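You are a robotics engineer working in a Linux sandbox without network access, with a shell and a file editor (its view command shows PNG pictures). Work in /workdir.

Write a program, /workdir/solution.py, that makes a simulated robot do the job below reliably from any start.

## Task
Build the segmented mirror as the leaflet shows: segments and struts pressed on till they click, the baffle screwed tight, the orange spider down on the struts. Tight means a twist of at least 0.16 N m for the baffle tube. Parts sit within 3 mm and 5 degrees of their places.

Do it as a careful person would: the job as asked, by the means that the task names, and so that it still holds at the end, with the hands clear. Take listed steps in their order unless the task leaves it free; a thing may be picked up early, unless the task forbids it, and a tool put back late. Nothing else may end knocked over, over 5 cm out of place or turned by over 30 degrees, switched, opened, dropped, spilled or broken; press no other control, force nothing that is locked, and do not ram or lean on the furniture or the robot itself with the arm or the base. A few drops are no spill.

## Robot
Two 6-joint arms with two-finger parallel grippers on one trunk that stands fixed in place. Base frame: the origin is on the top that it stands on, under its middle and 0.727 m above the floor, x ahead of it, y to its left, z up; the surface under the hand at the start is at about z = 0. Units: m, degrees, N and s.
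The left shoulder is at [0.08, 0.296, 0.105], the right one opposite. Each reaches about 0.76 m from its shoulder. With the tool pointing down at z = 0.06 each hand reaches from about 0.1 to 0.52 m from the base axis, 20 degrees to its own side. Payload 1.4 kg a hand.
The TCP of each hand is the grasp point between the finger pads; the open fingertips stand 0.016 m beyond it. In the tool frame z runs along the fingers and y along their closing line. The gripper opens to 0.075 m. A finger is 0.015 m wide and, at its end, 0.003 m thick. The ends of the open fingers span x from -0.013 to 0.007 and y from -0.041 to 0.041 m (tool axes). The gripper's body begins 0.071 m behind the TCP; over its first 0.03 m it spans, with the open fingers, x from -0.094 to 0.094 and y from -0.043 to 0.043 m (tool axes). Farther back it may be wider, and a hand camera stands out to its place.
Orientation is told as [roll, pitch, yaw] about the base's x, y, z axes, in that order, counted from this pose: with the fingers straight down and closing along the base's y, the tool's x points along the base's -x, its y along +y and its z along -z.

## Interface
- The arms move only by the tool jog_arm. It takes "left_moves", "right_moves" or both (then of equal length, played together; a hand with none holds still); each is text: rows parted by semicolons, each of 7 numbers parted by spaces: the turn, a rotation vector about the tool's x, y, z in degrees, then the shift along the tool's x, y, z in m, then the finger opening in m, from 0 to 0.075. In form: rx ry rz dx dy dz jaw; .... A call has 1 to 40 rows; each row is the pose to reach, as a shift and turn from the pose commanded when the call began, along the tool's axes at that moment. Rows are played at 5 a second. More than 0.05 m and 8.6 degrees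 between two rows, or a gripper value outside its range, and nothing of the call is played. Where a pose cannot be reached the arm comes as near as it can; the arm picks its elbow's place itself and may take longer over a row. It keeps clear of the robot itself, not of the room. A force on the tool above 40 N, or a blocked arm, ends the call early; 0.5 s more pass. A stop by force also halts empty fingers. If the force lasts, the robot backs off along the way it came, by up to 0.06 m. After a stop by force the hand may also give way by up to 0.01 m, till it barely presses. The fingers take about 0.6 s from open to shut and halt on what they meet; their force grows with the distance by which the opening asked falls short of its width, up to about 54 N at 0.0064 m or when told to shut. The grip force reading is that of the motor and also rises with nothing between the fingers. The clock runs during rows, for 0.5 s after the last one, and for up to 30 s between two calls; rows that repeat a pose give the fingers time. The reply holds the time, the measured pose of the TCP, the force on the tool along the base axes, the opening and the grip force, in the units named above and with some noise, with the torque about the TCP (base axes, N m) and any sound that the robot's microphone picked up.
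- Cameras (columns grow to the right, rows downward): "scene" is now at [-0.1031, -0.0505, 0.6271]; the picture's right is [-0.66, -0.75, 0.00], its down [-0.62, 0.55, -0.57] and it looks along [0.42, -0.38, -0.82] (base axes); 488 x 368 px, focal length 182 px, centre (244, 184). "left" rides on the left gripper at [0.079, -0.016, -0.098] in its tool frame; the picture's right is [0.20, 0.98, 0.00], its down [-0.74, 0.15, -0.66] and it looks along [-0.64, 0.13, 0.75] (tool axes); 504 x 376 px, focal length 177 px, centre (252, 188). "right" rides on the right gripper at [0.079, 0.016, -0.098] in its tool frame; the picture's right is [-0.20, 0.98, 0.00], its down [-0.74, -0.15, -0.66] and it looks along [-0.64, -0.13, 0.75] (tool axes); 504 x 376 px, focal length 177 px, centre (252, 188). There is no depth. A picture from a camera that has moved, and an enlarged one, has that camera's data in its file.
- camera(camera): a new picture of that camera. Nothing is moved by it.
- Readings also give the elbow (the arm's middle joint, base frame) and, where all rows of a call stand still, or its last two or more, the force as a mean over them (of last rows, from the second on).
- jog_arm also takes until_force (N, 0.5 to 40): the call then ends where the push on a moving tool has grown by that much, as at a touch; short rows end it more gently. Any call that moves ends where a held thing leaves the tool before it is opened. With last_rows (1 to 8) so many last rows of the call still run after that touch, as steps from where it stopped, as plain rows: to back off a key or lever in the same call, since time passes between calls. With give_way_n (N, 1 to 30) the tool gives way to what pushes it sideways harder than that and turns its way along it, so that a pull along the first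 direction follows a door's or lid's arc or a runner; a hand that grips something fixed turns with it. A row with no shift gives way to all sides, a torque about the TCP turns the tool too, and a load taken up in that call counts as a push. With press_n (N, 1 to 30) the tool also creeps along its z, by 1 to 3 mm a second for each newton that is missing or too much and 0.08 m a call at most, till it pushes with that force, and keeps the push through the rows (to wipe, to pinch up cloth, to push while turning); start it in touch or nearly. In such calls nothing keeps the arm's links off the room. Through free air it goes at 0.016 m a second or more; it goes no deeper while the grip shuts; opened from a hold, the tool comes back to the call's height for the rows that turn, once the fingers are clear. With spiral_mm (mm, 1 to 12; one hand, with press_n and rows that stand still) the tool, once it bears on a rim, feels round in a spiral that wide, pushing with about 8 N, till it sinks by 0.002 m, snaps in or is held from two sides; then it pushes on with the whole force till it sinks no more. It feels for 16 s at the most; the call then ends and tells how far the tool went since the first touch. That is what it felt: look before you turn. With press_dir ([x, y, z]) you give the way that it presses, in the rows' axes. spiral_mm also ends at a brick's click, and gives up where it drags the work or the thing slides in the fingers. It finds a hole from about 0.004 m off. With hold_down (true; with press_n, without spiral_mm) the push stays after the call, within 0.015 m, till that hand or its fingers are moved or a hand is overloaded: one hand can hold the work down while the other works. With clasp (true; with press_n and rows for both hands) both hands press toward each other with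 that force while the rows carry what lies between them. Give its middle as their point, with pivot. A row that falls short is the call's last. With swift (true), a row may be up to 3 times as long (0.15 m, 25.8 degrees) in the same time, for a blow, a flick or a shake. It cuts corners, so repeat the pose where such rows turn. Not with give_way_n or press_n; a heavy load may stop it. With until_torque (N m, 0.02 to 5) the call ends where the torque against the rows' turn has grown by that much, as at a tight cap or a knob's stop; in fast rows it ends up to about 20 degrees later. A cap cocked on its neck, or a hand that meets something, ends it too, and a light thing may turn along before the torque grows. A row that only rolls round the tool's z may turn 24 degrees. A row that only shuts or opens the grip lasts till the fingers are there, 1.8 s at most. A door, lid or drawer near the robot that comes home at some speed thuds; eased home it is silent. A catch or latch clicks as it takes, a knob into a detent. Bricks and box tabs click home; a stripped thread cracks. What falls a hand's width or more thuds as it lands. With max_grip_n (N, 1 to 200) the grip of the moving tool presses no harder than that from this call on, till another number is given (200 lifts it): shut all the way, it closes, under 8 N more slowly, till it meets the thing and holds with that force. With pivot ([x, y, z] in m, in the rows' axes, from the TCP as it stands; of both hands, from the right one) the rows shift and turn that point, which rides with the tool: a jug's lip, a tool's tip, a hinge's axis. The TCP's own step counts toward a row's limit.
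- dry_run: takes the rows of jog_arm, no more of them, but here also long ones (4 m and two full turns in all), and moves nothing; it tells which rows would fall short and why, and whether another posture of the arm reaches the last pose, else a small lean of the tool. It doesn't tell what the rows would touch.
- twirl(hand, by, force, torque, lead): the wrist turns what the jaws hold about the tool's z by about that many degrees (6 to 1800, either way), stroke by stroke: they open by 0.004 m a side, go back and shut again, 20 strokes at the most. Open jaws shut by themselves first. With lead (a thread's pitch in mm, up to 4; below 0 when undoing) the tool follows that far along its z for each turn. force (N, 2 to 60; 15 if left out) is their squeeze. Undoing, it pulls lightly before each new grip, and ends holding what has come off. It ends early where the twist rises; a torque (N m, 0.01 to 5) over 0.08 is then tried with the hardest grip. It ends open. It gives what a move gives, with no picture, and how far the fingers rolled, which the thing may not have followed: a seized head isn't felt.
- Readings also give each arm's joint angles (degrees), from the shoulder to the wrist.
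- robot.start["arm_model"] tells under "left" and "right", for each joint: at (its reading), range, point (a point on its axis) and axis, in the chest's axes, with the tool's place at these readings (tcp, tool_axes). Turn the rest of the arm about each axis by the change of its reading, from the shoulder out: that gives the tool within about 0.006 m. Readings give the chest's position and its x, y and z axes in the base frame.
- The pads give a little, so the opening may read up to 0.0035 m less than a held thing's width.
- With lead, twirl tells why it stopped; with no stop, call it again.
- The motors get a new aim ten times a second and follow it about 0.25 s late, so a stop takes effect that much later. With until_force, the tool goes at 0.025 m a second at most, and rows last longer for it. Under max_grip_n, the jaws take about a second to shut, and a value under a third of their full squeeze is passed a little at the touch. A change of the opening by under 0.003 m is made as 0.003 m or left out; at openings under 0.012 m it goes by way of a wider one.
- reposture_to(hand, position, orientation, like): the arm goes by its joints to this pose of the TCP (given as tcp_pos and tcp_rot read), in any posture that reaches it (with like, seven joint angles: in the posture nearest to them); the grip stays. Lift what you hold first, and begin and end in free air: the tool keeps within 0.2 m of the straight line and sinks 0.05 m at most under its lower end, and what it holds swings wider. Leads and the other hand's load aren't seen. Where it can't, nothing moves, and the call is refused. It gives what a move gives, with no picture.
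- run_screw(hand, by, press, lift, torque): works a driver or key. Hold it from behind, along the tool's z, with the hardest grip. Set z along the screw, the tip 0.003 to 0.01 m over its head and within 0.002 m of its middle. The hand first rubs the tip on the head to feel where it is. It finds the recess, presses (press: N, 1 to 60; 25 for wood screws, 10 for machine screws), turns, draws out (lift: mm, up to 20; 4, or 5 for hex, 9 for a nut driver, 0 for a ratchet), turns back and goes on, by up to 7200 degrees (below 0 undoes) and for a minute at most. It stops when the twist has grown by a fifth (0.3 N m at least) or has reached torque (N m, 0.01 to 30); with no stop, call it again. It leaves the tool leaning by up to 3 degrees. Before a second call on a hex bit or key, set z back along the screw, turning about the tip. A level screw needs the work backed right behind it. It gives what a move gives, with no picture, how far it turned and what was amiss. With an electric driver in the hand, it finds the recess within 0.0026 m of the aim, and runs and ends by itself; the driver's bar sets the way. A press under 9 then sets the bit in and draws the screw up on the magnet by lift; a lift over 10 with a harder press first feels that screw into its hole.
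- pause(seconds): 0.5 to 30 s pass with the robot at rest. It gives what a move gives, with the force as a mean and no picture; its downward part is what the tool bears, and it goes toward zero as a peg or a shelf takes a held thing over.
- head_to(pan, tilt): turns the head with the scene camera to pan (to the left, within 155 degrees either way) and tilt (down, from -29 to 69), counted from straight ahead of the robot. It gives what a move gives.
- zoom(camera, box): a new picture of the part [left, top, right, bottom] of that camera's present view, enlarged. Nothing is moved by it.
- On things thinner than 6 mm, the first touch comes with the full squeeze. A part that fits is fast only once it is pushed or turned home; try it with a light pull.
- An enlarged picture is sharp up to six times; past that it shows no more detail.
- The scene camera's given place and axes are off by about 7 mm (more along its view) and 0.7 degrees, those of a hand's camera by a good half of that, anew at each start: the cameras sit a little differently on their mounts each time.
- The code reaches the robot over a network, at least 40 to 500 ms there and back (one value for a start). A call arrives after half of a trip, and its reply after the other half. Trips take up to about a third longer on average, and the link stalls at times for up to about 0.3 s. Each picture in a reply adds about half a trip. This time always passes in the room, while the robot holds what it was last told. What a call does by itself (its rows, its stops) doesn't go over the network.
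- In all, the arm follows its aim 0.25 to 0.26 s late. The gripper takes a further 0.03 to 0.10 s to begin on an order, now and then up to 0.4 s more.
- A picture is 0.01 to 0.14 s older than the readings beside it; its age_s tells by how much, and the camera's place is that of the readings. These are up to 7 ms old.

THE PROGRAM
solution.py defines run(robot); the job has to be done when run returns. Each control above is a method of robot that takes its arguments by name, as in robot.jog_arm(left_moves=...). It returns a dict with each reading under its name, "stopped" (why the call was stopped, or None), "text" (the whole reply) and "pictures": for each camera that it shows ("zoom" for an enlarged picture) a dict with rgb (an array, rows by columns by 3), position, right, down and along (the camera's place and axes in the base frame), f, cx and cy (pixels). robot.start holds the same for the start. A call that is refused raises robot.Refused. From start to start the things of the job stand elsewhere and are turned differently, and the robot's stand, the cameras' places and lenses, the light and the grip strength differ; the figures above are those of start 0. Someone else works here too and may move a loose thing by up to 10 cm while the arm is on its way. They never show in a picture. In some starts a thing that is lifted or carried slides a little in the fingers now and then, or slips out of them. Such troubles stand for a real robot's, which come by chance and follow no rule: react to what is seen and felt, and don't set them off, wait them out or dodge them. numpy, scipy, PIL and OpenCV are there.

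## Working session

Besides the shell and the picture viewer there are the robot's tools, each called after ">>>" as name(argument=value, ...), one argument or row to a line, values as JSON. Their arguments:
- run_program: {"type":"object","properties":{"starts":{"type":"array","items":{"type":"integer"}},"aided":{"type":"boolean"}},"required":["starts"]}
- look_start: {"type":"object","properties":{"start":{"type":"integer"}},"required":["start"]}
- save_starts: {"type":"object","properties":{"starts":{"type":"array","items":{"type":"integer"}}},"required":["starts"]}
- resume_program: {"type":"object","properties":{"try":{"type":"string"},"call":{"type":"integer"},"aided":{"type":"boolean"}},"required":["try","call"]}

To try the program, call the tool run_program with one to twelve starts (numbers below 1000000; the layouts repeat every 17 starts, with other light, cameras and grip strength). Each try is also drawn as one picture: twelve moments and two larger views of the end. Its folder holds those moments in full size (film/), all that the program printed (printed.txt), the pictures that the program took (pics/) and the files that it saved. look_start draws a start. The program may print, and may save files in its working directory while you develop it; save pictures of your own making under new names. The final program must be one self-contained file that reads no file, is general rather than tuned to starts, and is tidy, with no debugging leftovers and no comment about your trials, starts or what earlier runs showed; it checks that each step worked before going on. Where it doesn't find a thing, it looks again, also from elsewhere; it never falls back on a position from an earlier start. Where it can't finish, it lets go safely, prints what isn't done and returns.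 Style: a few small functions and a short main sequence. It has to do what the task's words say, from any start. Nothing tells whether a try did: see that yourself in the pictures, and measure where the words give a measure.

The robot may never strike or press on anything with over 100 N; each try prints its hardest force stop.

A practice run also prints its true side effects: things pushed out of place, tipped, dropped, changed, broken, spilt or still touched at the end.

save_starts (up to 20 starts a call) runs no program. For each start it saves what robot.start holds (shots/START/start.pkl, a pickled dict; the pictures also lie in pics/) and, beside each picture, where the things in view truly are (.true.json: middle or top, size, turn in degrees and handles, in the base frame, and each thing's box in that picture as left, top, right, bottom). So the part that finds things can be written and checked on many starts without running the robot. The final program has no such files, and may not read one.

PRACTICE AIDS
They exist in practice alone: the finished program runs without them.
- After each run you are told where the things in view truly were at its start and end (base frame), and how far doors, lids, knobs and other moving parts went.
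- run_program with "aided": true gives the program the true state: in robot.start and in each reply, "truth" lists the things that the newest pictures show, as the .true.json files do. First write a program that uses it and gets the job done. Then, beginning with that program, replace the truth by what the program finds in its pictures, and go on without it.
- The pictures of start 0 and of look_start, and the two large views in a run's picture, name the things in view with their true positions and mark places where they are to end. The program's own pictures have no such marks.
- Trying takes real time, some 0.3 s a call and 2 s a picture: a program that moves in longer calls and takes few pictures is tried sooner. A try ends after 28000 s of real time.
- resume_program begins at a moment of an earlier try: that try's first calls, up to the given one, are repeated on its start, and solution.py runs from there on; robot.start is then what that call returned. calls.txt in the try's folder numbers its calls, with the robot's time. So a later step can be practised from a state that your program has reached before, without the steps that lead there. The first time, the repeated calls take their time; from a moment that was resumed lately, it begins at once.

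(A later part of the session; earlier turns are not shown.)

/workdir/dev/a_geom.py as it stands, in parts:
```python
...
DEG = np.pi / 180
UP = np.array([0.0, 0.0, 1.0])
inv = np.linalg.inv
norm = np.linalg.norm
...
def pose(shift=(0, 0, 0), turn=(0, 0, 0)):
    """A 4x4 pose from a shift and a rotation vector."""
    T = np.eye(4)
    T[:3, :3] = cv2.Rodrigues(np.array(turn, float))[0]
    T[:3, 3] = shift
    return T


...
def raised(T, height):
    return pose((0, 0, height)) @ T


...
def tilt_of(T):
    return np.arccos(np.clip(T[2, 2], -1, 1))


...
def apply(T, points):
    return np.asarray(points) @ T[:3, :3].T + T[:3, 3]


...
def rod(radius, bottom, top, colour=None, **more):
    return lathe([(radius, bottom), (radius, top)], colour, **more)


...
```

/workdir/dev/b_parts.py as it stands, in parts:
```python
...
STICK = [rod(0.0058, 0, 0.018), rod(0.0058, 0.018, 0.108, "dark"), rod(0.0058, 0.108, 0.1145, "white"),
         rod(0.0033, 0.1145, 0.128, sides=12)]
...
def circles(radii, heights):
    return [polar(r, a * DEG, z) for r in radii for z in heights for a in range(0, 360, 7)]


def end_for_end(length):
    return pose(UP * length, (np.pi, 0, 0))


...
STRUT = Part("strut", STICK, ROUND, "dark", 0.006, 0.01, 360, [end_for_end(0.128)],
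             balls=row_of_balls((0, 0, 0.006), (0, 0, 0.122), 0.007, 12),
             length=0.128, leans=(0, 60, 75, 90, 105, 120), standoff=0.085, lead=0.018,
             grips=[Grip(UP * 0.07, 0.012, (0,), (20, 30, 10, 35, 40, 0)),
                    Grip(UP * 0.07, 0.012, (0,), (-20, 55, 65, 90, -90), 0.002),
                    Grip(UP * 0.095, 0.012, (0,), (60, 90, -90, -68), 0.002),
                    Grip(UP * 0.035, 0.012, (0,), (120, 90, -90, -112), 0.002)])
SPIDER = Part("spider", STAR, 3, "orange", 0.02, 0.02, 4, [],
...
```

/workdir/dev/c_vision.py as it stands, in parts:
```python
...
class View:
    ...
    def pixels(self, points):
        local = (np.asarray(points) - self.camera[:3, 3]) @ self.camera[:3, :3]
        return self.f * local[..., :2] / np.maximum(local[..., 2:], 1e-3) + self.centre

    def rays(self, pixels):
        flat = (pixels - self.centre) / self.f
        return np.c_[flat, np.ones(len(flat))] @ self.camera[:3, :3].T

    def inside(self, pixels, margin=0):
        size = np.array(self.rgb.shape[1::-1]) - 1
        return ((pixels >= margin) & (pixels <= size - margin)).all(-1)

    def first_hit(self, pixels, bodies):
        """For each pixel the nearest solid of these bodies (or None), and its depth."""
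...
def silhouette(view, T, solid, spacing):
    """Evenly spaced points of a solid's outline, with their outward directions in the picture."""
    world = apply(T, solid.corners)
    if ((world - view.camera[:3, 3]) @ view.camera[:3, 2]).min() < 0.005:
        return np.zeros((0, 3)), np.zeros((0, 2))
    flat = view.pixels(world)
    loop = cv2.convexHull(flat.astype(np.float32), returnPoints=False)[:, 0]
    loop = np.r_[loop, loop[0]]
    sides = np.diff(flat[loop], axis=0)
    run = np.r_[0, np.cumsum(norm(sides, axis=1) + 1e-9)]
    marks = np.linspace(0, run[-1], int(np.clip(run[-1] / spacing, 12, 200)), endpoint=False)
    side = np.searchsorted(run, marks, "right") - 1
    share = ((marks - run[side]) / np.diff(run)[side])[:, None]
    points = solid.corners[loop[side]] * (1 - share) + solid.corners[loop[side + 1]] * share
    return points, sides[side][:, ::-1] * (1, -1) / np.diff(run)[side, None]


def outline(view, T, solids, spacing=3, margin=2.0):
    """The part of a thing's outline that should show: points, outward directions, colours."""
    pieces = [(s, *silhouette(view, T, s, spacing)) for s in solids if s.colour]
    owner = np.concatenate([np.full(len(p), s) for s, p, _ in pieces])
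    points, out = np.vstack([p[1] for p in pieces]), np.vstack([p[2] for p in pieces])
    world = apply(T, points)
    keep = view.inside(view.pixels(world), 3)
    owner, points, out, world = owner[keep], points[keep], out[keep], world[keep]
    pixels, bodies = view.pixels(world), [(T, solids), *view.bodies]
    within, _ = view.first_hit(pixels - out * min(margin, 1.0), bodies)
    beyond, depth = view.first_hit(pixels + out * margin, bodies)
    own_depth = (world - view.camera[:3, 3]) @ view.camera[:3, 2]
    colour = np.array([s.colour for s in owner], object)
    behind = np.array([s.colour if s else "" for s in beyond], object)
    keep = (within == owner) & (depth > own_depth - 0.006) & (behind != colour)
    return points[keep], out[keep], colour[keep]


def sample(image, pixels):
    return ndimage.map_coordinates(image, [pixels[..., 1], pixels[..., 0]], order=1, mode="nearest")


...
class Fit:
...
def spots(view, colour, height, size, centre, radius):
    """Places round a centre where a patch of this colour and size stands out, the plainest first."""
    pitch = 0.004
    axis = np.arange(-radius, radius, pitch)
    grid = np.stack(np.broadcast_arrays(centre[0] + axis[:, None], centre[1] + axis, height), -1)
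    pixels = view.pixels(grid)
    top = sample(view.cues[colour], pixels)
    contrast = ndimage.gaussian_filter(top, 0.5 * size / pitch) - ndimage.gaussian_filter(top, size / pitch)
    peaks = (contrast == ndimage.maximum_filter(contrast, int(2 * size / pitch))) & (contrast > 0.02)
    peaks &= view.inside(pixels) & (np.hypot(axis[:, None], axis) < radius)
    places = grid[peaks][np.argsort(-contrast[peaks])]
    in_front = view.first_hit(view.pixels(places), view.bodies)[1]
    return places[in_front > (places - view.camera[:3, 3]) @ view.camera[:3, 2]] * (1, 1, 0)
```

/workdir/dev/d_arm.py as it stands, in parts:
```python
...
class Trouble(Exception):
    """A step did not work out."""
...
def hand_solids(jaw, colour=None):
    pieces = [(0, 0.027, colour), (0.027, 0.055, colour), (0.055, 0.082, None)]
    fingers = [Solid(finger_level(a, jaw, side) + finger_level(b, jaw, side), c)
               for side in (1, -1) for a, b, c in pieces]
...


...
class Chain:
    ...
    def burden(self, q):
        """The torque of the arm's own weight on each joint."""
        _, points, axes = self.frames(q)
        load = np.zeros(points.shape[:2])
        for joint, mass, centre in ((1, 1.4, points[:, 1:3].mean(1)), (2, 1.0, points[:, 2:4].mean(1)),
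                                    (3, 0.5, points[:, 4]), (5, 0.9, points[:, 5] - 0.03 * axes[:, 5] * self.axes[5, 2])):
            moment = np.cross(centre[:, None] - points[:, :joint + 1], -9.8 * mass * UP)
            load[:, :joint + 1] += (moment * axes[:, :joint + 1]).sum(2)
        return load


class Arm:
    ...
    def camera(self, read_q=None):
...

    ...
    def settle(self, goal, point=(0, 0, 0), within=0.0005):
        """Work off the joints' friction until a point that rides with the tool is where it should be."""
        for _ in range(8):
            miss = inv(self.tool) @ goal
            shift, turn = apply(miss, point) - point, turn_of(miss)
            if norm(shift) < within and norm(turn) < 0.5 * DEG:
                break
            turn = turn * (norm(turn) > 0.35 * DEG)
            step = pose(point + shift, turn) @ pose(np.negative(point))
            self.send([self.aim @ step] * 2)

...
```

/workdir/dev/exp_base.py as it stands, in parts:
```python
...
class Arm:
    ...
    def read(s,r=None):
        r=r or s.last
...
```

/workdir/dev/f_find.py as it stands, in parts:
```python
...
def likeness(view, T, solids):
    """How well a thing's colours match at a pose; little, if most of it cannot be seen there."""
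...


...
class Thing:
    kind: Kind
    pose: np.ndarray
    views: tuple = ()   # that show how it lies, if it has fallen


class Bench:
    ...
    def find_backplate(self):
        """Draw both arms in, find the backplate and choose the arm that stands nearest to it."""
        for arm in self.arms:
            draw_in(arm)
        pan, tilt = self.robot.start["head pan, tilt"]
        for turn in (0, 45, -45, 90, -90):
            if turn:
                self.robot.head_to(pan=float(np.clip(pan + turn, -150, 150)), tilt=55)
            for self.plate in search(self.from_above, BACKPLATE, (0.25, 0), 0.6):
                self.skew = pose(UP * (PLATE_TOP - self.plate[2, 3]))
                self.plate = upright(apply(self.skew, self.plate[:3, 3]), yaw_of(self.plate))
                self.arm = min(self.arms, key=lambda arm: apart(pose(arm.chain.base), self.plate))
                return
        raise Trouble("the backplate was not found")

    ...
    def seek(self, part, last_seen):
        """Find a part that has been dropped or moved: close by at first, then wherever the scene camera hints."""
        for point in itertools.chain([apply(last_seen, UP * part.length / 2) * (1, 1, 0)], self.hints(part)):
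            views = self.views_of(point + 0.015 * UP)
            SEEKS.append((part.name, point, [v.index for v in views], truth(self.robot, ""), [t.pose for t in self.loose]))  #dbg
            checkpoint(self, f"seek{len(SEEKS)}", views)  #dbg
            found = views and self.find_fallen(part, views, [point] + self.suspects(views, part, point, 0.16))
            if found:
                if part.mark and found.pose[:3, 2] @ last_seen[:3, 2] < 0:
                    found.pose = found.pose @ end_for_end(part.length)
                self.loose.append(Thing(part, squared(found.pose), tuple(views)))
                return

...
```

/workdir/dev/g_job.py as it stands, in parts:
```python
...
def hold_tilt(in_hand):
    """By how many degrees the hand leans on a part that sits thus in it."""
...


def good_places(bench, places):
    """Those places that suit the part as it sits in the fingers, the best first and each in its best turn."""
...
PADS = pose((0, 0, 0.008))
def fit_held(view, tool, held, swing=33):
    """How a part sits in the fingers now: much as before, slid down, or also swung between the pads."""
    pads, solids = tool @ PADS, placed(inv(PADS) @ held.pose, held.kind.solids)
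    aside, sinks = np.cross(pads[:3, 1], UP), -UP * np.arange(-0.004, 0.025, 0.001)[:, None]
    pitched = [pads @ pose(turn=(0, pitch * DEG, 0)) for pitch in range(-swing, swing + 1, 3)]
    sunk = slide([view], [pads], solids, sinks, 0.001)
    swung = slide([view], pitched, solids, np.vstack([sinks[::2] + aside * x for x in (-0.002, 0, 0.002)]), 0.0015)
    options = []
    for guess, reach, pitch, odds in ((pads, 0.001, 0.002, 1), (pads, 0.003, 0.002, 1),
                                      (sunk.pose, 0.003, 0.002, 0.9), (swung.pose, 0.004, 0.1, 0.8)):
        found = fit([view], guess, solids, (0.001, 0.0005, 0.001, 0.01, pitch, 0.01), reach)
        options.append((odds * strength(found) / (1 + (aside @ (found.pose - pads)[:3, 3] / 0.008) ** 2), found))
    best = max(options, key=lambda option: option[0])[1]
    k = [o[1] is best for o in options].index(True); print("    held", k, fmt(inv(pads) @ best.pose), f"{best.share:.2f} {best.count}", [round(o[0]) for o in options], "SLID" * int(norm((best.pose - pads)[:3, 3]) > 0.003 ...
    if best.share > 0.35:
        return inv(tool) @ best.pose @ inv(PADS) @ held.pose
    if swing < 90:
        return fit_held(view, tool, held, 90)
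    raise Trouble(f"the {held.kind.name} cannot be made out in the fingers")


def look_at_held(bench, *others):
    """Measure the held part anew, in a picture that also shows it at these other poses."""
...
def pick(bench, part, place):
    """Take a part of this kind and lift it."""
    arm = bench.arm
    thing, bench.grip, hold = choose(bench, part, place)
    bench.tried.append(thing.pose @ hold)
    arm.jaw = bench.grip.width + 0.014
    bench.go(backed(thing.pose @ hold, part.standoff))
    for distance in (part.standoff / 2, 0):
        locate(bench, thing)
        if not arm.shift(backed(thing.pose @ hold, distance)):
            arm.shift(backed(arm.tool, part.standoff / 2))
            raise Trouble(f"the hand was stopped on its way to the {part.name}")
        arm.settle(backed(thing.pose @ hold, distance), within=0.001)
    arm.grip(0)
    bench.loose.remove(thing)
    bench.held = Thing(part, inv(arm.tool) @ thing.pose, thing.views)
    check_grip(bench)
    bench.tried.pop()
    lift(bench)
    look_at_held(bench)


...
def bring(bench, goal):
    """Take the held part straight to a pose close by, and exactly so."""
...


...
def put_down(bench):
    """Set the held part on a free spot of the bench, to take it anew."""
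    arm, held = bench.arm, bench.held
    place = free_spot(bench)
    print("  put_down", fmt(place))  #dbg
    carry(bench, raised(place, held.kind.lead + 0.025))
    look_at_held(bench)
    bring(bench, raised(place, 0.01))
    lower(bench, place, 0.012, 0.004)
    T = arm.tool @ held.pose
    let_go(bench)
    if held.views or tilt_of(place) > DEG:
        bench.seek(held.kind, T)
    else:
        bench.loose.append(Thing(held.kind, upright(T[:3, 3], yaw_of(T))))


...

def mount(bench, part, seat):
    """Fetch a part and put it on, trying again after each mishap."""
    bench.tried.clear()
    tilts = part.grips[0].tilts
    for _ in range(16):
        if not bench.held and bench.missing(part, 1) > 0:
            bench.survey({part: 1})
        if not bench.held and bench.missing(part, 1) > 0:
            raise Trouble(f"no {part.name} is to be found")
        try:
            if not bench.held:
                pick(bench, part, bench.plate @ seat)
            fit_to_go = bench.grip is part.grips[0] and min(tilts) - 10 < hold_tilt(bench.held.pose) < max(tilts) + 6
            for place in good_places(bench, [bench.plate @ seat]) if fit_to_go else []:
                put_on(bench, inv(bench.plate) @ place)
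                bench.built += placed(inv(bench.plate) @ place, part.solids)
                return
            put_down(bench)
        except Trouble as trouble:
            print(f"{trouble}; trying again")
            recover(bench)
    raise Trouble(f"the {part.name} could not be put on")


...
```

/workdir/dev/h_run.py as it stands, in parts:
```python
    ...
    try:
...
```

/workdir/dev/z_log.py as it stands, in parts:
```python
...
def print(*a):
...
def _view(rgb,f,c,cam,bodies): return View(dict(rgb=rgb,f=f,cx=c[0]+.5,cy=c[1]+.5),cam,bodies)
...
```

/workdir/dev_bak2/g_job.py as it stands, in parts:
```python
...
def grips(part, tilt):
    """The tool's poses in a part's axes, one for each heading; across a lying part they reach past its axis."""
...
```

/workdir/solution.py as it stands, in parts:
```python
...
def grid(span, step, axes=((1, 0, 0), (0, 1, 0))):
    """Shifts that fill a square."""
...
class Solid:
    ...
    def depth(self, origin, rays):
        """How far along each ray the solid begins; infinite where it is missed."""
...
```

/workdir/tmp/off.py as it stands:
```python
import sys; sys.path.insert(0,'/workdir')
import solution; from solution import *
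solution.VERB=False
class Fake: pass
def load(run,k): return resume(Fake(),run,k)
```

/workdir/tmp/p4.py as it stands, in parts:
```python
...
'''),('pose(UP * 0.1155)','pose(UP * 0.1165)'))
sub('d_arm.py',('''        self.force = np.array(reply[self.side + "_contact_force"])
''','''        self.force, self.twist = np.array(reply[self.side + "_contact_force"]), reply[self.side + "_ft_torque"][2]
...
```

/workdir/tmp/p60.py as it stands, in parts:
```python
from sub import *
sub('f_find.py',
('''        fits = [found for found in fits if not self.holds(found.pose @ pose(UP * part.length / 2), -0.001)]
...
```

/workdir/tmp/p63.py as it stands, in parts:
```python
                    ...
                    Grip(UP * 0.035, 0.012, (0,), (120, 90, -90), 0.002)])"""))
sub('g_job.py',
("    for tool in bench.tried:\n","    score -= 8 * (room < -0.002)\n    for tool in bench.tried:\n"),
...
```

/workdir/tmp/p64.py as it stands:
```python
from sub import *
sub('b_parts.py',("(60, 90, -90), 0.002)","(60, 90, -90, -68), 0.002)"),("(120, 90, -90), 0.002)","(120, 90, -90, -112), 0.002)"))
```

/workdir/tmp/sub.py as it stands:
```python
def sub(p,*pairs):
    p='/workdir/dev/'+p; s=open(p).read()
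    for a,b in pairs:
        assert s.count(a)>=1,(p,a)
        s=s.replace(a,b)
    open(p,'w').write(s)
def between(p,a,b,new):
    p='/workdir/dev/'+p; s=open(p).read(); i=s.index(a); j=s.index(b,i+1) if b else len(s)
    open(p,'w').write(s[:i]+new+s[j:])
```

View /workdir/tmp/a.png

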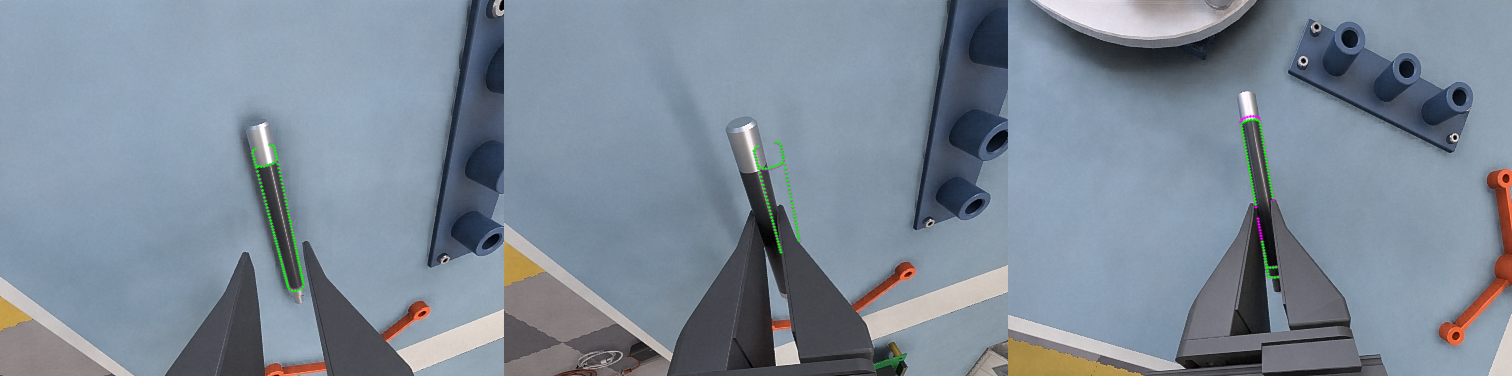

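```bash
cd /workdir; cat > tmp/t73.py <<'EOF'
from leaf import *
import glob
solution.VERB=False
def detail(view,place,points,part,stat):
    fine = ndimage.gaussian_gradient_magnitude(np.log(view.rgb.sum(2) + 30), 1.0)
    points = apply(place, points); pixels = view.pixels(points)
    sunk = (points - view.camera[:3, 3]) @ view.camera[:3, 2] - view.first_hit(pixels, [(place, part.solids), *view.bodies])[1]
    shown = view.inside(pixels, 3) & (sunk < 0.003)
    return stat(sample(fine, pixels[shown])) + 1e-4 if shown.sum() > 5 else np.nan
opts=[(circles([0.0055],(0.003,0.006,0.009)),circles([0.0058],(0.121,0.124,0.127))),
      (circles([0.0045],(0.1105,0.1125,0.1145,0.116)),circles([0.0045],(0.0175,0.0155,0.0135,0.012))),
      (circles([0.0033],(0.119,0.122,0.125)),circles([0.0033],(0.009,0.006,0.003)))]
ims=[]
for run in ('022_start2','022_start9','041_start29','043_start29'):
    L=pickle.load(open(f'runs/{run}/log.pkl','rb'))
    for f in L.get('fits',[]):
        if isinstance(f['solids'],int) or len(f['solids'])!=4 or len(f['views'])!=1 or f['spread'][3]!=0.03: continue
        i=f['views'][0]; v=L['views'][i]; V=solution._view(v['rgb'],v['f'],v['centre'],v['camera'],[(v['tool'],hand_solids(v['width']))])
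        T=f['pose']@pose(-UP*0.064)
        out=[]
        for m,p in opts:
            out.append([round(float(detail(V,P,m,STRUT,np.median)/detail(V,P,p,STRUT,np.median)),2) for P in (T,T@end_for_end(0.128))])
        C=[rod(0.0058, 0, 0.018,'card'), STICK[1],rod(0.0058, 0.108, 0.1145, "card"),rod(0.0033, 0.1145, 0.128,'card', sides=12)]
        print(run,i,out,[round(likeness(V,P,S),2) for S in (STICK,C) for P in (T,T@end_for_end(0.126))])
EOF
cd tmp; python3 -c "print(open('leaf.py').read()[:400])"; cd ..; python3 tmp/t73.py
```

```text
from off import *
import json, glob, time
RUNS={0:'023',9:'023',10:'023',11:'023',12:'026',13:'023',14:'026',4:'026',5:'026',6:'026',7:'026',8:'024',1:'025',2:'025',3:'025',15:'025',16:'025'}
def truths(i):
    T={}
    for f in glob.glob(f'/workdir/shots/{i}/pics/*.true.json'):
        d=json.load(open(f)); d=d if isinstance(d,list) else d.get('things',d)
        for t in d: T[(t['name'],tuple(t[
022_start2 36 [[0.7, 2.7], [0.65, 1.66], [nan, 1.43]] [np.float64(0.88), np.float64(0.8), np.float64(0.64), np.float64(0.64)]
022_start2 37 [[0.94, 2.38], [0.66, 1.6], [nan, 2.32]] [np.float64(0.78), np.float64(0.63), np.float64(0.55), np.float64(0.49)]
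022_start2 43 [[1.53, 1.2], [1.09, 0.86], [2.91, 0.46]] [np.float64(0.81), np.float64(0.77), np.float64(0.67), np.float64(0.63)]
022_start2 44 [[1.25, 1.23], [1.21, 0.71], [3.27, 0.5]] [np.float64(0.78), np.float64(0.74), np.float64(0.64), np.float64(0.6)]
022_start2 162 [[0.85, 1.53], [0.64, 1.49], [nan, 0.64]] [np.float64(0.83), np.float64(0.82), np.float64(0.63), np.float64(0.61)]
022_start2 163 [[0.95, 1.31], [0.46, 2.04], [nan, 0.63]] [np.float64(0.82), np.float64(0.79), np.float64(0.6), np.float64(0.59)]
022_start2 169 [[1.57, 0.64], [0.86, 1.18], [2.26, 0.41]] [np.float64(0.86), np.float64(0.75), np.float64(0.68), np.float64(0.6)]
022_start2 170 [[1.65, 0.67], [0.78, 1.18], [2.4, 0.32]] [np.float64(0.84), np.float64(0.75), np.float64(0.69), np.float64(0.61)]
043_start29 6 [[3.3, 0.33], [2.3, 0.2], [nan, nan]] [np.float64(0.71), np.float64(0.82), np.float64(0.62), np.float64(0.55)]
043_start29 7 [[3.58, 0.28], [nan, nan], [nan, nan]] [np.float64(0.64), np.float64(0.81), np.float64(0.56), np.float64(0.53)]
043_start29 13 [[1.39, 0.87], [0.94, 1.09], [4.79, 1.51]] [np.float64(0.86), np.float64(0.8), np.float64(0.69), np.float64(0.65)]
043_start29 14 [[1.63, 0.83], [0.86, 1.21], [3.85, 1.89]] [np.float64(0.86), np.float64(0.8), np.float64(0.7), np.float64(0.65)]
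043_start29 18 [[1.57, 0.64], [0.66, 1.54], [2.18, 0.96]] [np.float64(0.84), np.float64(0.83), np.float64(0.7), np.float64(0.65)]
043_start29 19 [[2.06, 0.74], [0.59, 1.96], [1.74, 0.92]] [np.float64(0.88), np.float64(0.85), np.float64(0.72), np.float64(0.68)]
043_start29 49 [[2.74, 0.52], [1.36, 0.72], [0.76, 0.53]] [np.float64(0.86), np.float64(0.76), np.float64(0.67), np.float64(0.62)]
043_start29 50 [[3.24, 0.64], [1.81, 0.57], [1.42, nan]] [np.float64(0.85), np.float64(0.76), np.float64(0.67), np.float64(0.61)]
043_start29 56 [[2.19, 0.55], [0.68, 1.36], [3.28, 0.89]] [np.float64(0.86), np.float64(0.81), np.float64(0.66), np.float64(0.63)]
043_start29 57 [[1.22, 0.84], [0.83, 1.3], [1.04, 1.45]] [np.float64(0.78), np.float64(0.8), np.float64(0.64), np.float64(0.63)]
043_start29 63 [[1.09, 1.3], [0.48, 2.27], [nan, 1.16]] [np.float64(0.83), np.float64(0.8), np.float64(0.6), np.float64(0.65)]
043_start29 64 [[0.78, 1.82], [0.44, 2.39], [nan, 1.1]] [np.float64(0.82), np.float64(0.79), np.float64(0.58), np.float64(0.65)]
```

```bash
cd /workdir; cat > tmp/t73.py <<'EOF'
from leaf import *
solution.VERB=False
def detail(view,place,points,part,stat=np.median):
    points = apply(place, points); pixels = view.pixels(points)
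    sunk = (points - view.camera[:3, 3]) @ view.camera[:3, 2] - view.first_hit(pixels, [(place, part.solids), *view.bodies])[1]
    shown = view.inside(pixels, 3) & (sunk < 0.003)
    return stat(sample(view.fine, pixels[shown])) + 1e-4 if shown.sum() > 5 else np.nan
D=[]
for run in ('022_start2','043_start29'):
    L=pickle.load(open(f'runs/{run}/log.pkl','rb'))
    for f in L.get('fits',[]):
        if isinstance(f['solids'],int) or len(f['solids'])!=4 or len(f['views'])!=1 or f['spread'][3]!=0.03: continue
        i=f['views'][0]; v=L['views'][i]; V=solution._view(v['rgb'],v['f'],v['centre'],v['camera'],[(v['tool'],hand_solids(v['width']))])
        T=f['pose']@pose(-UP*0.064); V.fine=ndimage.gaussian_gradient_magnitude(np.log(V.rgb.sum(2) + 30), 1.0)
        bad=(run[:3],i) in [('022',36),('022',37),('022',162),('022',163),('043',63),('043',64)]
        D.append((V,T,bad))
res=[]
for r1,r2,z1,z2 in itertools.product((0.0045,0.0055,0.0062),(0.0058,0.0065),((0.002,0.005),(0.004,0.007),(0.006,0.009)),((0.12,0.123),(0.122,0.125),(0.125,0.128))):
    m,p=circles([r1],z1),circles([r2],z2)
    R=np.array([[detail(V,P,m,STRUT)/detail(V,P,p,STRUT) for P in (T,T@end_for_end(0.128))] for V,T,bad in D]); bad=np.array([d[2] for d in D])
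    res.append((np.nanmin(R[bad,1])/np.nanmax(R[~bad,1]),r1,r2,z1,z2,np.nanmin(R[bad,1]),np.nanmax(R[~bad,1]),np.nanmin(R[~bad,0]),np.isnan(R).sum()))
for r in sorted(res,reverse=True)[:10]: print(np.round(r[0],2),r[1:5],np.round(r[5:],2))
EOF
python3 tmp/t73.py
```

```text
1.34 (0.0045, 0.0058, (0.002, 0.005), (0.12, 0.123)) [2.26 1.69 0.55 1.  ]
1.17 (0.0055, 0.0065, (0.006, 0.009), (0.12, 0.123)) [1.27 1.09 0.98 0.  ]
1.13 (0.0055, 0.0065, (0.002, 0.005), (0.12, 0.123)) [1.22 1.08 0.47 0.  ]
1.1 (0.0055, 0.0058, (0.002, 0.005), (0.12, 0.123)) [1.22 1.11 0.5  0.  ]
1.07 (0.0062, 0.0058, (0.006, 0.009), (0.12, 0.123)) [1.15 1.07 0.98 0.  ]
1.07 (0.0055, 0.0058, (0.006, 0.009), (0.12, 0.123)) [1.21 1.13 0.93 0.  ]
1.04 (0.0062, 0.0058, (0.002, 0.005), (0.122, 0.125)) [1.13 1.08 0.64 0.  ]
1.02 (0.0045, 0.0065, (0.006, 0.009), (0.12, 0.123)) [2.   1.95 0.93 1.  ]
1.02 (0.0062, 0.0058, (0.006, 0.009), (0.122, 0.125)) [1.55 1.52 0.98 0.  ]
1.02 (0.0045, 0.0065, (0.004, 0.007), (0.12, 0.123)) [1.79 1.76 0.87 1.  ]
```

```bash
cd /workdir; python3 - <<'EOF'
s=open('tmp/t73.py').read()
s=s[:s.index('res=[]')].replace("    points = apply(place, points);","    points = apply(place, silhouette(view,place,points,1)[0]);")
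s+='''
res=[]
for r,(a,b) in itertools.product((0.0052,0.0056,0.006,0.0064),((0,0.012),(-0.002,0.012),(0.001,0.011),(0,0.009),(-0.001,0.01))):
    m,p=rod(r,a,b),rod(r,0.128-b,0.128-a)
    R=np.array([[detail(V,P,m,STRUT)/detail(V,P,p,STRUT) for P in (T,T@end_for_end(0.128))] for V,T,bad in D]); bad=np.array([d[2] for d in D])
    res.append((np.nanmin(R[bad,1])/np.nanmax(R[~bad,1]),r,a,b,np.round(R[bad,1],2),np.round(R[~bad,1],2)))
for r in sorted(res,key=lambda r:-r[0])[:6]: print(*r)
'''
open('tmp/t73.py','w').write(s)
EOF
python3 tmp/t73.py
```

```text
1.0246358 0.0052 -0.002 0.012 [3.58 3.63 1.8  1.61 1.75 2.05] [0.48 0.42 0.39 0.35 0.05 0.1  0.54 0.81 0.55 0.66 0.24 0.29 0.95 1.57]
1.0213951 0.0052 -0.001 0.01 [3.73 3.3  1.59 1.1  1.64 1.89] [0.45 0.46 0.38 0.32 0.06 0.1  0.48 0.8  0.48 0.61 0.25 0.26 1.02 1.07]
0.80418295 0.0052 0.001 0.011 [2.43 1.97 1.9  1.04 1.01 1.69] [0.61 0.59 0.39 0.41 0.15 0.21 0.4  0.62 0.4  0.59 0.28 0.32 0.39 1.25]
0.79348534 0.0052 0 0.009 [3.28 3.17 1.29 0.81 1.17 1.74] [0.59 0.45 0.57 0.32 0.07 0.09 0.49 0.8  0.56 0.59 0.27 0.27 0.49 1.02]
0.7904941 0.0052 0 0.012 [3.18 3.05 1.36 0.89 1.27 1.73] [0.55 0.58 0.48 0.32 0.08 0.1  0.56 0.82 0.54 0.61 0.27 0.28 0.48 1.13]
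0.74238586 0.0056 -0.002 0.012 [3.58 3.6  1.46 1.4  1.37 2.22] [0.51 0.76 0.76 0.5  0.08 0.12 0.81 0.89 0.69 0.79 0.14 0.17 1.15 1.84]
```

```bash
cd /workdir/tmp; cat > p65.py <<'EOF'
from sub import *
sub('b_parts.py',("(20, 30, 10, 35, 40, 0)),","(20, 30, 10, 35, 40, 0, 55)),"),("(-20, 55, 65, 90, -90)","(-20, 65, 90, -90)"),
("(120, 90, -90, -112), 0.002)])","(120, 90, -90, -112), 0.002)],\n             mark=(circles([0.0055], (0.006, 0.009)), circles([0.0065], (0.12, 0.123)), 1.2))"))
sub('f_find.py',("if part.mark and found.pose[:3, 2] @ last_seen[:3, 2] < 0:","if part.mark and found.pose[:3, 2] @ last_seen[:3, 2] < -0.5:"),
("    views: tuple = ()   # that show how it lies, if it has fallen\n","    views: tuple = ()   # that show how it lies, if it has fallen\n    unseen: bool = False\n"))
sub('d_arm.py',("""            if norm(shift) < within and norm(turn) < 0.5 * DEG:
""","""            if norm(shift) < within and norm(turn) < 0.5 * DEG or norm(self.force) > 22:
"""))
sub('g_job.py',
("""    if swing < 90:
        return fit_held(view, tool, held, 90)
    raise Trouble(f"the {held.kind.name} cannot be made out in the fingers")
""","""    if swing < 90:
        return fit_held(view, tool, held, 90)
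    held.unseen = True
    raise Trouble(f"the {held.kind.name} cannot be made out in the fingers")
"""),
("""    bench.held = Thing(part, inv(arm.tool) @ thing.pose, thing.views)
""","""    in_hand = inv(arm.tool) @ thing.pose
    bench.held = Thing(part, pose((0, -(in_hand @ hold @ PADS)[1, 3], 0)) @ in_hand, thing.views)
"""),
("""    look_at_held(bench)
    bring(bench, raised(place, 0.01))""","""    if not held.unseen:
        look_at_held(bench)
    bring(bench, raised(place, 0.01))"""),
("    if held.views or tilt_of(place) > DEG:","    if held.views or held.unseen or tilt_of(place) > DEG:"),
("""            fit_to_go = bench.grip is part.grips[0] and min(tilts) - 10 < hold_tilt(bench.held.pose) < max(tilts) + 6
            for place in good_places(bench, [bench.plate @ seat]) if fit_to_go else []:
""","""            for place in good_places(bench, [bench.plate @ seat]) if well_held(bench) else []:
"""),
("""    tilts = part.grips[0].tilts
    for _ in range(16):""","    for _ in range(16):"),
("def mount(bench, part, seat):",'''def well_held(bench):
    """Whether the part sits in the fingers so that it can be put on."""
    held, grip = bench.held, bench.held.kind.grips[0]
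    return bench.grip is grip and not held.unseen and min(grip.tilts) - 10 < hold_tilt(held.pose) < max(grip.tilts) + 6


def mount(bench, part, seat):'''))
EOF
python3 p65.py; cd ..; grep -h "^   \. " runs/027_start*/log.txt | head -0; python3 - <<'EOF'
import re,glob,numpy as np
F=[]
for f in glob.glob('/workdir/runs/02[3-7]_start*/log.txt'):
    prev=''
    for l in open(f):
        m=re.match(r'      lower .* lag (\S+) \[(.*)\]',l)
        if m and 'lower' not in prev: F.append(np.linalg.norm([float(x) for x in m[2].split()]))
        prev=l
print(len(F),np.percentile(F,[50,90,99,100]))
EOF
```

```text
390 [ 3.07896086 17.43260579 20.52729663 28.24499956]
```

```bash
cd /workdir; python3 - <<'EOF'
import re,glob,numpy as np,collections
F=[]
for f in glob.glob('/workdir/runs/02[3-7]_start*/log.txt'):
    prev=''
    for l in open(f):
        m=re.match(r'      lower \[(.*?)\] lag (\S+) \[(.*)\]',l)
        if m:
            z=float(m[1].split()[2]); v=[float(x) for x in m[3].split()]
            if z>6: F.append((round(np.linalg.norm(v),1),f.split('/')[3],z,m[2],v,prev[:16]))
        prev=l
F.sort(reverse=True)
for x in F[:14]: print(x)
D=collections.defaultdict(float)
for x in F: D[x[1]]=max(D[x[1]],x[0])
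print({k:float(v) for k,v in D.items()})
EOF
```

```text
(np.float64(24.0), '026_start14', 6.6, '5.9', [0.5, 0.7, 24.0], '      lower [0.1')
(np.float64(23.2), '024_start5', 7.0, '6.1', [2.6, 7.3, 21.9], '      lower [ 0.')
(np.float64(22.4), '026_start14', 7.6, '4.9', [2.3, 1.4, 22.2], '      lower [-0.')
(np.float64(19.1), '024_start5', 7.7, '4.8', [2.3, 4.8, 18.3], '      lower [0.3')
(np.float64(18.7), '027_start22', 16.8, '5.0', [-1.9, 0.3, 18.6], '      lower [-0.')
(np.float64(17.8), '026_start14', 8.1, '3.5', [3.6, 0.0, 17.4], '      lower [-0.')
(np.float64(17.7), '024_start5', 6.9, '6.3', [-3.0, 2.0, 17.3], '      lower [-2.')
(np.float64(17.2), '024_start5', 7.9, '3.0', [3.2, 4.4, 16.3], '      lower [0.2')
(np.float64(15.5), '027_start22', 17.6, '3.8', [-0.9, 1.7, 15.4], '      lower [-0.')
(np.float64(15.5), '026_start7', 15.8, '5.6', [-4.7, 0.8, 14.8], '      lower [-0.')
(np.float64(15.5), '024_start5', 8.4, '3.7', [-1.1, 1.4, 15.4], '      lower [-2.')
(np.float64(15.0), '026_start14', 8.3, '1.7', [3.3, 0.0, 14.6], '      spiral [-0')
(np.float64(14.7), '026_start4', 14.9, '5.3', [-3.0, 0.0, 14.4], '      lower [-1.')
(np.float64(14.3), '024_start5', 9.8, '3.0', [-1.2, 1.8, 14.1], '      lower [-2.')
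{'026_start14': 24.0, '024_start5': 23.2, '027_start22': 18.7, '026_start7': 15.5, '026_start4': 14.7, '024_start7': 13.5, '027_start29': 11.0, '027_start24': 10.8, '024_start8': 8.4, '026_start12': 7.8, '023_start10': 7.8, '025_start1': 7.6, '027_start38': 7.5, '025_start2': 7.3, '025_start16': 7.2, '024_start6': 7.1, '023_start9': 7.1, '023_start12': 6.7, '023_start0': 6.6, '024_start4': 6.2, '025_start3': 6.0, '023_start11': 5.7, '025_start15': 5.5, '027_start33': 5.3, '026_start6': 5.3, '023_start13': 5.2, '027_start5': 4.3, '024_start14': 4.2}
```

```bash
cd /workdir; cat > dev/final.sh <<'EOF'
cd /workdir && FINAL=1 python3 dev/build.py dev/a_geom.py dev/b_parts.py dev/c_vision.py dev/d_arm.py dev/e_plan.py dev/f_find.py dev/g_job.py dev/h_run.py && python3 -c "import solution" && wc solution.py
EOF
sh dev/final.sh; awk 'length>120{print FILENAME":"FNR": "length": "$0}' solution.py; python3 -m pyflakes solution.py 2>&1 | head; python3 -m pycodestyle --max-line-length=120 solution.py 2>&1 | head -3; grep -n "fmt\|SEEKS\|OFFSET\|truth\|checkpoint" solution.py
```

```text
 1542  9441 74944 solution.py
solution.py:453: 122:         best = max(best, Fit(pose(shifts[count.argmax()]) @ T, count.max() / max(expected, 1), count.max()), key=strength)
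solution.py:562: 122:                                     (3, 0.5, points[:, 4]), (5, 0.9, points[:, 5] - 0.03 * axes[:, 5] * self.axes[5, 2])):
solution.py:848: 131:         sunk = (points - view.camera[:3, 3]) @ view.camera[:3, 2] - view.first_hit(pixels, [(place, part.solids), *view.bodies])[1]
python3.13: No module named pyflakes
python3.13: No module named pycodestyle
```

```bash
cd /workdir/tmp; cat > p66.py <<'EOF'
from sub import *
sub('c_vision.py',("""        best = max(best, Fit(pose(shifts[count.argmax()]) @ T, count.max() / max(expected, 1), count.max()), key=strength)
""","""        match = Fit(pose(shifts[count.argmax()]) @ T, count.max() / max(expected, 1), count.max())
        best = max(best, match, key=strength)
"""),
("    grid = np.stack(np.broadcast_arrays(","    plane = np.stack(np.broadcast_arrays("),("pixels = view.pixels(grid)","pixels = view.pixels(plane)"),("places = grid[peaks]","places = plane[peaks]"),
("""    def rays(self, pixels):""","""    def depth(self, points):
        return (points - self.camera[:3, 3]) @ self.camera[:3, 2]

    def rays(self, pixels):"""),
("    if ((world - view.camera[:3, 3]) @ view.camera[:3, 2]).min() < 0.005:","    if view.depth(world).min() < 0.005:"),
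("    own_depth = (world - view.camera[:3, 3]) @ view.camera[:3, 2]\n",""),("(depth > own_depth - 0.006)","(depth > view.depth(world) - 0.006)"),
("in_front > (places - view.camera[:3, 3]) @ view.camera[:3, 2]]","in_front > view.depth(places)]"))
sub('f_find.py',("(points - view.camera[:3, 3]) @ view.camera[:3, 2] - view.first_hit","view.depth(points) - view.first_hit"))
sub('d_arm.py',("""        for joint, mass, centre in ((1, 1.4, points[:, 1:3].mean(1)), (2, 1.0, points[:, 2:4].mean(1)),
                                    (3, 0.5, points[:, 4]), (5, 0.9, points[:, 5] - 0.03 * axes[:, 5] * self.axes[5, 2])):
""","""        hand = points[:, 5] - 0.03 * axes[:, 5] * self.axes[5, 2]
        for joint, mass, centre in ((1, 1.4, points[:, 1:3].mean(1)), (2, 1.0, points[:, 2:4].mean(1)),
                                    (3, 0.5, points[:, 4]), (5, 0.9, hand)):
"""))
EOF
python3 p66.py; cd ..; sh dev/final.sh; awk 'length>120{print FILENAME":"FNR": "length": "$0}' solution.py; cat > tmp/t_lint.py <<'EOF'
import ast,builtins,sys,symtable
src=open('/workdir/solution.py').read(); tree=ast.parse(src)
import importlib; sys.path.insert(0,'/workdir'); S=importlib.import_module('solution')
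def walk(t):
    for s in t.get_symbols():
        if s.is_global() and s.is_referenced() and not hasattr(S,s.get_name()) and not hasattr(builtins,s.get_name()): print('undefined',s.get_name(),'in',t.get_name())
        if t.get_type()=='function' and s.is_local() and s.is_assigned() and not s.is_referenced() and not s.get_name().startswith(('_','.')):
            if not any(s.get_name() in c.get_frees() for c in t.get_children() if c.get_type()=='function'): print('unused',s.get_name(),'in',t.get_name())
    for c in t.get_children(): walk(c)
walk(symtable.symtable(src,'s','exec'))
import re,collections
names=collections.Counter(re.findall(r'\w+',src))
for n in ast.walk(tree):
    if isinstance(n,(ast.FunctionDef,ast.ClassDef)) and names[n.name]<2: print('never used',n.name)
for n in vars(S):
    if n.isupper() and names[n]<2: print('never used',n)
EOF
python3 tmp/t_lint.py
```

```text
 1546  9431 74929 solution.py
undefined a in top
undefined x in top
undefined cup in top
undefined y in top
undefined z in top
undefined solid in top
undefined socket in top
undefined ball in top
undefined at in top
undefined peg in top
unused angles in lathe
unused thick in finger_level
unused pieces in hand_solids
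unused marks in follow
unused hop in line
unused cube in solids
unused joints in clearance
unused hop in route
unused yaws in search
unused tilt in find_backplate
unused guesses in hints
unused shifts in hints
unused tip in holds
unused attitudes in free_spot
```

```bash
cd /workdir/tmp; cat > p67.py <<'EOF'
from sub import *
sub('f_find.py',('pan, tilt = self.robot.start["head pan, tilt"]','pan = self.robot.start["head pan, tilt"][0]'))
EOF
python3 p67.py; cd ..; sh dev/final.sh; cp solution.py tmp/final_v1.py
```

```text
 1546  9430 74926 solution.py
```

>>> run_program(
  starts=[100,101,102,103,104,105],
)

```text
start 100: the program ran to its end; ended at 808 s after 495 calls; force stops 0; side effects: none; picture: runs/044_start100/film.png
truly, at the start (base frame, m): secondary mirror spider middle [0.562, -0.651, 0.014], turned -179.0 degrees; mirror segment middle [0.152, -0.172, 0.008], turned 149.0 degrees; mirror segment middle [0.251, -0.06, 0.008], turned -154.0 degrees; mirror segment middle [0.092, -0.091, 0.008], turned -3.0 degrees; mirror segment middle [0.274, -0.28, 0.008], turned 46.0 degrees; mirror segment middle [0.362, -0.135, 0.008], turned -41.0 degrees; mirror segment middle [0.137, 0.002, 0.008], turned -78.0 degrees; baffle tube middle [0.385, -0.375, 0.028], turned -155.0 degrees; carbon strut middle [0.513, -0.4, 0.069], turned -45.0 degrees; carbon strut middle [0.548, -0.435, 0.069], turned -45.0 degrees; carbon strut middle [0.583, -0.47, 0.069], turned -45.0 degrees; leaflet middle [0.51, -0.033, 0.133], turned -47.0 degrees; coil shield middle [-0.113, 0.156, 0.01], turned -45.0 degrees
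truly, at the end (base frame, m): secondary mirror spider middle [0.417, -0.276, 0.159], turned -165.0 degrees; mirror segment middle [0.36, -0.268, 0.04], turned -164.0 degrees; mirror segment middle [0.447, -0.291, 0.04], turned 135.0 degrees; mirror segment middle [0.46, -0.241, 0.04], turned -45.0 degrees; mirror segment middle [0.373, -0.218, 0.04], turned 15.0 degrees; mirror segment middle [0.397, -0.305, 0.04], turned -165.0 degrees; mirror segment middle [0.424, -0.204, 0.04], turned -164.0 degrees; baffle tube middle [0.41, -0.255, 0.056], turned -145.0 degrees; carbon strut middle [0.474, -0.191, 0.094], turned 0.0 degrees; carbon strut middle [0.323, -0.231, 0.094], turned -16.0 degrees; carbon strut middle [0.433, -0.341, 0.094], turned -30.0 degrees; leaflet middle [0.51, -0.033, 0.133], turned -47.0 degrees; coil shield middle [-0.113, 0.156, 0.01], turned -45.0 degrees
the mirror segment has turned in the fingers; trying again
The mirror is built.

start 101: the program ran to its end; ended at 715 s after 525 calls; force stops 0; side effects: none; picture: runs/044_start101/film.png
truly, at the start (base frame, m): secondary mirror spider middle [0.618, -0.625, 0.014], turned 81.0 degrees; mirror segment middle [0.376, -0.415, 0.008], turned -8.0 degrees; mirror segment middle [0.318, -0.064, 0.008], turned 23.0 degrees; mirror segment middle [0.25, -0.171, 0.008], turned -63.0 degrees; mirror segment middle [0.259, 0.02, 0.008], turned -104.0 degrees; mirror segment middle [0.204, -0.319, 0.008], turned 156.0 degrees; mirror segment middle [0.105, -0.1, 0.008], turned -158.0 degrees; baffle tube middle [0.395, -0.517, 0.028], turned -86.0 degrees; carbon strut middle [0.513, -0.4, 0.069], turned -45.0 degrees; carbon strut middle [0.548, -0.435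, 0.069], turned -45.0 degrees; carbon strut middle [0.583, -0.47, 0.069], turned -45.0 degrees
truly, at the end (base frame, m): secondary mirror spider middle [0.389, -0.249, 0.159], turned 75.0 degrees; mirror segment middle [0.373, -0.218, 0.04], turned 75.0 degrees; mirror segment middle [0.46, -0.241, 0.04], turned 15.0 degrees; mirror segment middle [0.447, -0.291, 0.04], turned -105.0 degrees; mirror segment middle [0.424, -0.204, 0.04], turned -165.0 degrees; mirror segment middle [0.397, -0.305, 0.04], turned -165.0 degrees; mirror segment middle [0.36, -0.268, 0.04], turned 75.0 degrees; baffle tube middle [0.41, -0.255, 0.056], turned -54.0 degrees; carbon strut middle [0.474, -0.191, 0.094], turned -1.0 degrees; carbon strut middle [0.323, -0.231, 0.094], turned -15.0 degrees; carbon strut middle [0.433, -0.342, 0.094], turned -31.0 degrees; leaflet middle [0.611, -0.124, 0.133], turned -43.0 degrees
The mirror is built.

start 102: the program ran to its end; ended at 781 s after 542 calls; force stops 0; side effects: none; picture: runs/044_start102/film.png
truly, at the start (base frame, m): secondary mirror spider middle [0.473, -0.652, 0.014], turned 180.0 degrees; mirror segment middle [-0.014, -0.18, 0.008], turned 178.0 degrees; mirror segment middle [0.122, -0.182, 0.008], turned 161.0 degrees; mirror segment middle [0.349, -0.119, 0.008], turned 1.0 degrees; mirror segment middle [0.269, -0.387, 0.008], turned 45.0 degrees; mirror segment middle [0.22, -0.319, 0.008], turned -142.0 degrees; mirror segment middle [0.159, -0.047, 0.008], turned 178.0 degrees; baffle tube middle [0.682, -0.499, 0.028], turned -168.0 degrees; carbon strut middle [0.583, -0.47, 0.069], turned -45.0 degrees; leaflet middle [0.633, -0.156, 0.133], turned -51.0 degrees
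truly, at the end (base frame, m): secondary mirror spider middle [0.416, -0.277, 0.159], turned -165.0 degrees; mirror segment middle [0.397, -0.305, 0.04], turned 75.0 degrees; mirror segment middle [0.36, -0.268, 0.04], turned 75.0 degrees; mirror segment middle [0.424, -0.204, 0.04], turned -106.0 degrees; mirror segment middle [0.46, -0.241, 0.04], turned 135.0 degrees; mirror segment middle [0.373, -0.218, 0.04], turned -45.0 degrees; mirror segment middle [0.447, -0.291, 0.04], turned 75.0 degrees; baffle tube middle [0.41, -0.255, 0.056], turned -48.0 degrees; carbon strut middle [0.474, -0.191, 0.094], turned 0.0 degrees; carbon strut middle [0.323, -0.231, 0.094], turned -16.0 degrees; coil shield middle [-0.113, 0.156, 0.01], turned -45.0 degrees; leaflet middle [0.633, -0.156, 0.133], turned -51.0 degrees
The mirror is built.

start 103: the program ran to its end; ended at 697 s after 516 calls; force stops 0; side effects: none; picture: runs/044_start103/film.png
truly, at the start (base frame, m): secondary mirror spider middle [0.429, -0.556, 0.014], turned 114.0 degrees; mirror segment middle [0.282, -0.052, 0.008], turned -124.0 degrees; mirror segment middle [0.219, 0.014, 0.008], turned -151.0 degrees; mirror segment middle [0.2, -0.321, 0.008], turned 29.0 degrees; mirror segment middle [0.149, -0.048, 0.008], turned 2.0 degrees; mirror segment middle [-0.042, -0.1, 0.008], turned -137.0 degrees; mirror segment middle [0.139, -0.179, 0.008], turned -74.0 degrees; baffle tube middle [0.279, -0.395, 0.028], turned 179.0 degrees; carbon strut middle [0.442, -0.329, 0.069], turned -45.0 degrees; carbon strut middle [0.477, -0.364, 0.069], turned -45.0 degrees; carbon strut middle [0.513, -0.4, 0.069], turned -45.0 degrees; leaflet middle [0.542, -0.062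, 0.133], turned -53.0 degrees
truly, at the end (base frame, m): secondary mirror spider middle [0.346, -0.205, 0.159], turned -165.0 degrees; mirror segment middle [0.353, -0.134, 0.04], turned 135.0 degrees; mirror segment middle [0.376, -0.221, 0.04], turned -165.0 degrees; mirror segment middle [0.289, -0.197, 0.04], turned 135.0 degrees; mirror segment middle [0.39, -0.17, 0.04], turned -45.0 degrees; mirror segment middle [0.326, -0.234, 0.04], turned 135.0 degrees; mirror segment middle [0.303, -0.147, 0.04], turned -45.0 degrees; baffle tube middle [0.339, -0.184, 0.056], turned -140.0 degrees; carbon strut middle [0.403, -0.12, 0.094], turned 15.0 degrees; carbon strut middle [0.252, -0.161, 0.094], turned 15.0 degrees; carbon strut middle [0.363, -0.271, 0.094], turned -30.0 degrees; leaflet middle [0.542, -0.062, 0.133], turned -53.0 degrees
The mirror is built.

start 104: the program ran to its end; ended at 829 s after 488 calls; force stops 0; side effects: none; picture: runs/044_start104/film.png
truly, at the start (base frame, m): secondary mirror spider middle [0.492, -0.609, 0.014], turned -174.0 degrees; mirror segment middle [0.169, 0.064, 0.008], turned -65.0 degrees; mirror segment middle [0.32, -0.135, 0.008], turned 53.0 degrees; mirror segment middle [0.319, -0.392, 0.008], turned 100.0 degrees; mirror segment middle [0.264, -0.047, 0.008], turned -121.0 degrees; mirror segment middle [0.163, -0.184, 0.008], turned 53.0 degrees; mirror segment middle [0.071, -0.12, 0.008], turned 94.0 degrees; baffle tube middle [0.382, -0.45, 0.028], turned 160.0 degrees; carbon strut middle [0.513, -0.4, 0.069], turned -45.0 degrees; carbon strut middle [0.548, -0.435, 0.069], turned -45.0 degrees; carbon strut middle [0.583, -0.47, 0.069], turned -45.0 degrees
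truly, at the end (base frame, m): secondary mirror spider middle [0.416, -0.276, 0.159], turned -165.0 degrees; mirror segment middle [0.447, -0.291, 0.04], turned -105.0 degrees; mirror segment middle [0.36, -0.268, 0.04], turned -105.0 degrees; mirror segment middle [0.373, -0.218, 0.04], turned -165.0 degrees; mirror segment middle [0.46, -0.241, 0.04], turned -105.0 degrees; mirror segment middle [0.397, -0.305, 0.04], turned 15.0 degrees; mirror segment middle [0.424, -0.204, 0.04], turned 15.0 degrees; baffle tube middle [0.41, -0.255, 0.056], turned -173.0 degrees; carbon strut middle [0.474, -0.191, 0.094], turned 2.0 degrees; carbon strut middle [0.323, -0.231, 0.094], turned -15.0 degrees; carbon strut middle [0.433, -0.341, 0.094], turned -30.0 degrees; leaflet middle [0.62, -0.119, 0.133], turned -45.0 degrees
The mirror is built.

start 105: the program ran to its end; ended at 884 s after 505 calls; force stops 0; side effects: none; picture: runs/044_start105/film.png
truly, at the start (base frame, m): secondary mirror spider middle [0.191, -0.715, 0.014], turned -8.0 degrees; mirror segment middle [0.167, -0.164, 0.008], turned 172.0 degrees; mirror segment middle [0.295, -0.195, 0.008], turned 156.0 degrees; mirror segment middle [0.159, -0.063, 0.008], turned -59.0 degrees; mirror segment middle [0.253, -0.041, 0.008], turned -63.0 degrees; mirror segment middle [0.064, -0.11, 0.008], turned -33.0 degrees; mirror segment middle [0.223, 0.055, 0.008], turned -10.0 degrees; baffle tube middle [0.35, -0.524, 0.028], turned 15.0 degrees; carbon strut middle [0.23, -0.495, 0.069], turned -90.0 degrees; carbon strut middle [0.23, -0.545, 0.069], turned -90.0 degrees; carbon strut middle [0.23, -0.595, 0.069], turned -90.0 degrees; leaflet middle [0.5, -0.387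, 0.133], turned -88.0 degrees; coil shield middle [0.18, 0.34, 0.01], turned -90.0 degrees
truly, at the end (base frame, m): secondary mirror spider middle [0.249, -0.3, 0.159], turned 30.0 degrees; mirror segment middle [0.305, -0.294, 0.04], turned -150.0 degrees; mirror segment middle [0.215, -0.346, 0.04], turned 31.0 degrees; mirror segment middle [0.215, -0.294, 0.04], turned -90.0 degrees; mirror segment middle [0.305, -0.346, 0.04], turned -90.0 degrees; mirror segment middle [0.26, -0.268, 0.04], turned -90.0 degrees; mirror segment middle [0.26, -0.372, 0.04], turned -90.0 degrees; baffle tube middle [0.26, -0.32, 0.056], turned -7.0 degrees; carbon strut middle [0.35, -0.32, 0.094], turned -75.0 degrees; carbon strut middle [0.215, -0.242, 0.094], turned -44.0 degrees; carbon strut middle [0.215, -0.398, 0.094], turned -60.0 degrees; coil shield middle [0.18, 0.34, 0.01], turned -90.0 degrees; valve core middle [0.19, 0.43, 0.046], turned -90.0 degrees; leaflet middle [0.5, -0.387, 0.133], turned -88.0 degrees
The mirror is built.
```

```bash
cd /workdir; ls runs/044_start100 | head; cat runs/044_start100/printed.txt
```

```text
calls.txt
film
film.png
pics
printed.txt
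solution.py
the mirror segment has turned in the fingers; trying again
The mirror is built.
```

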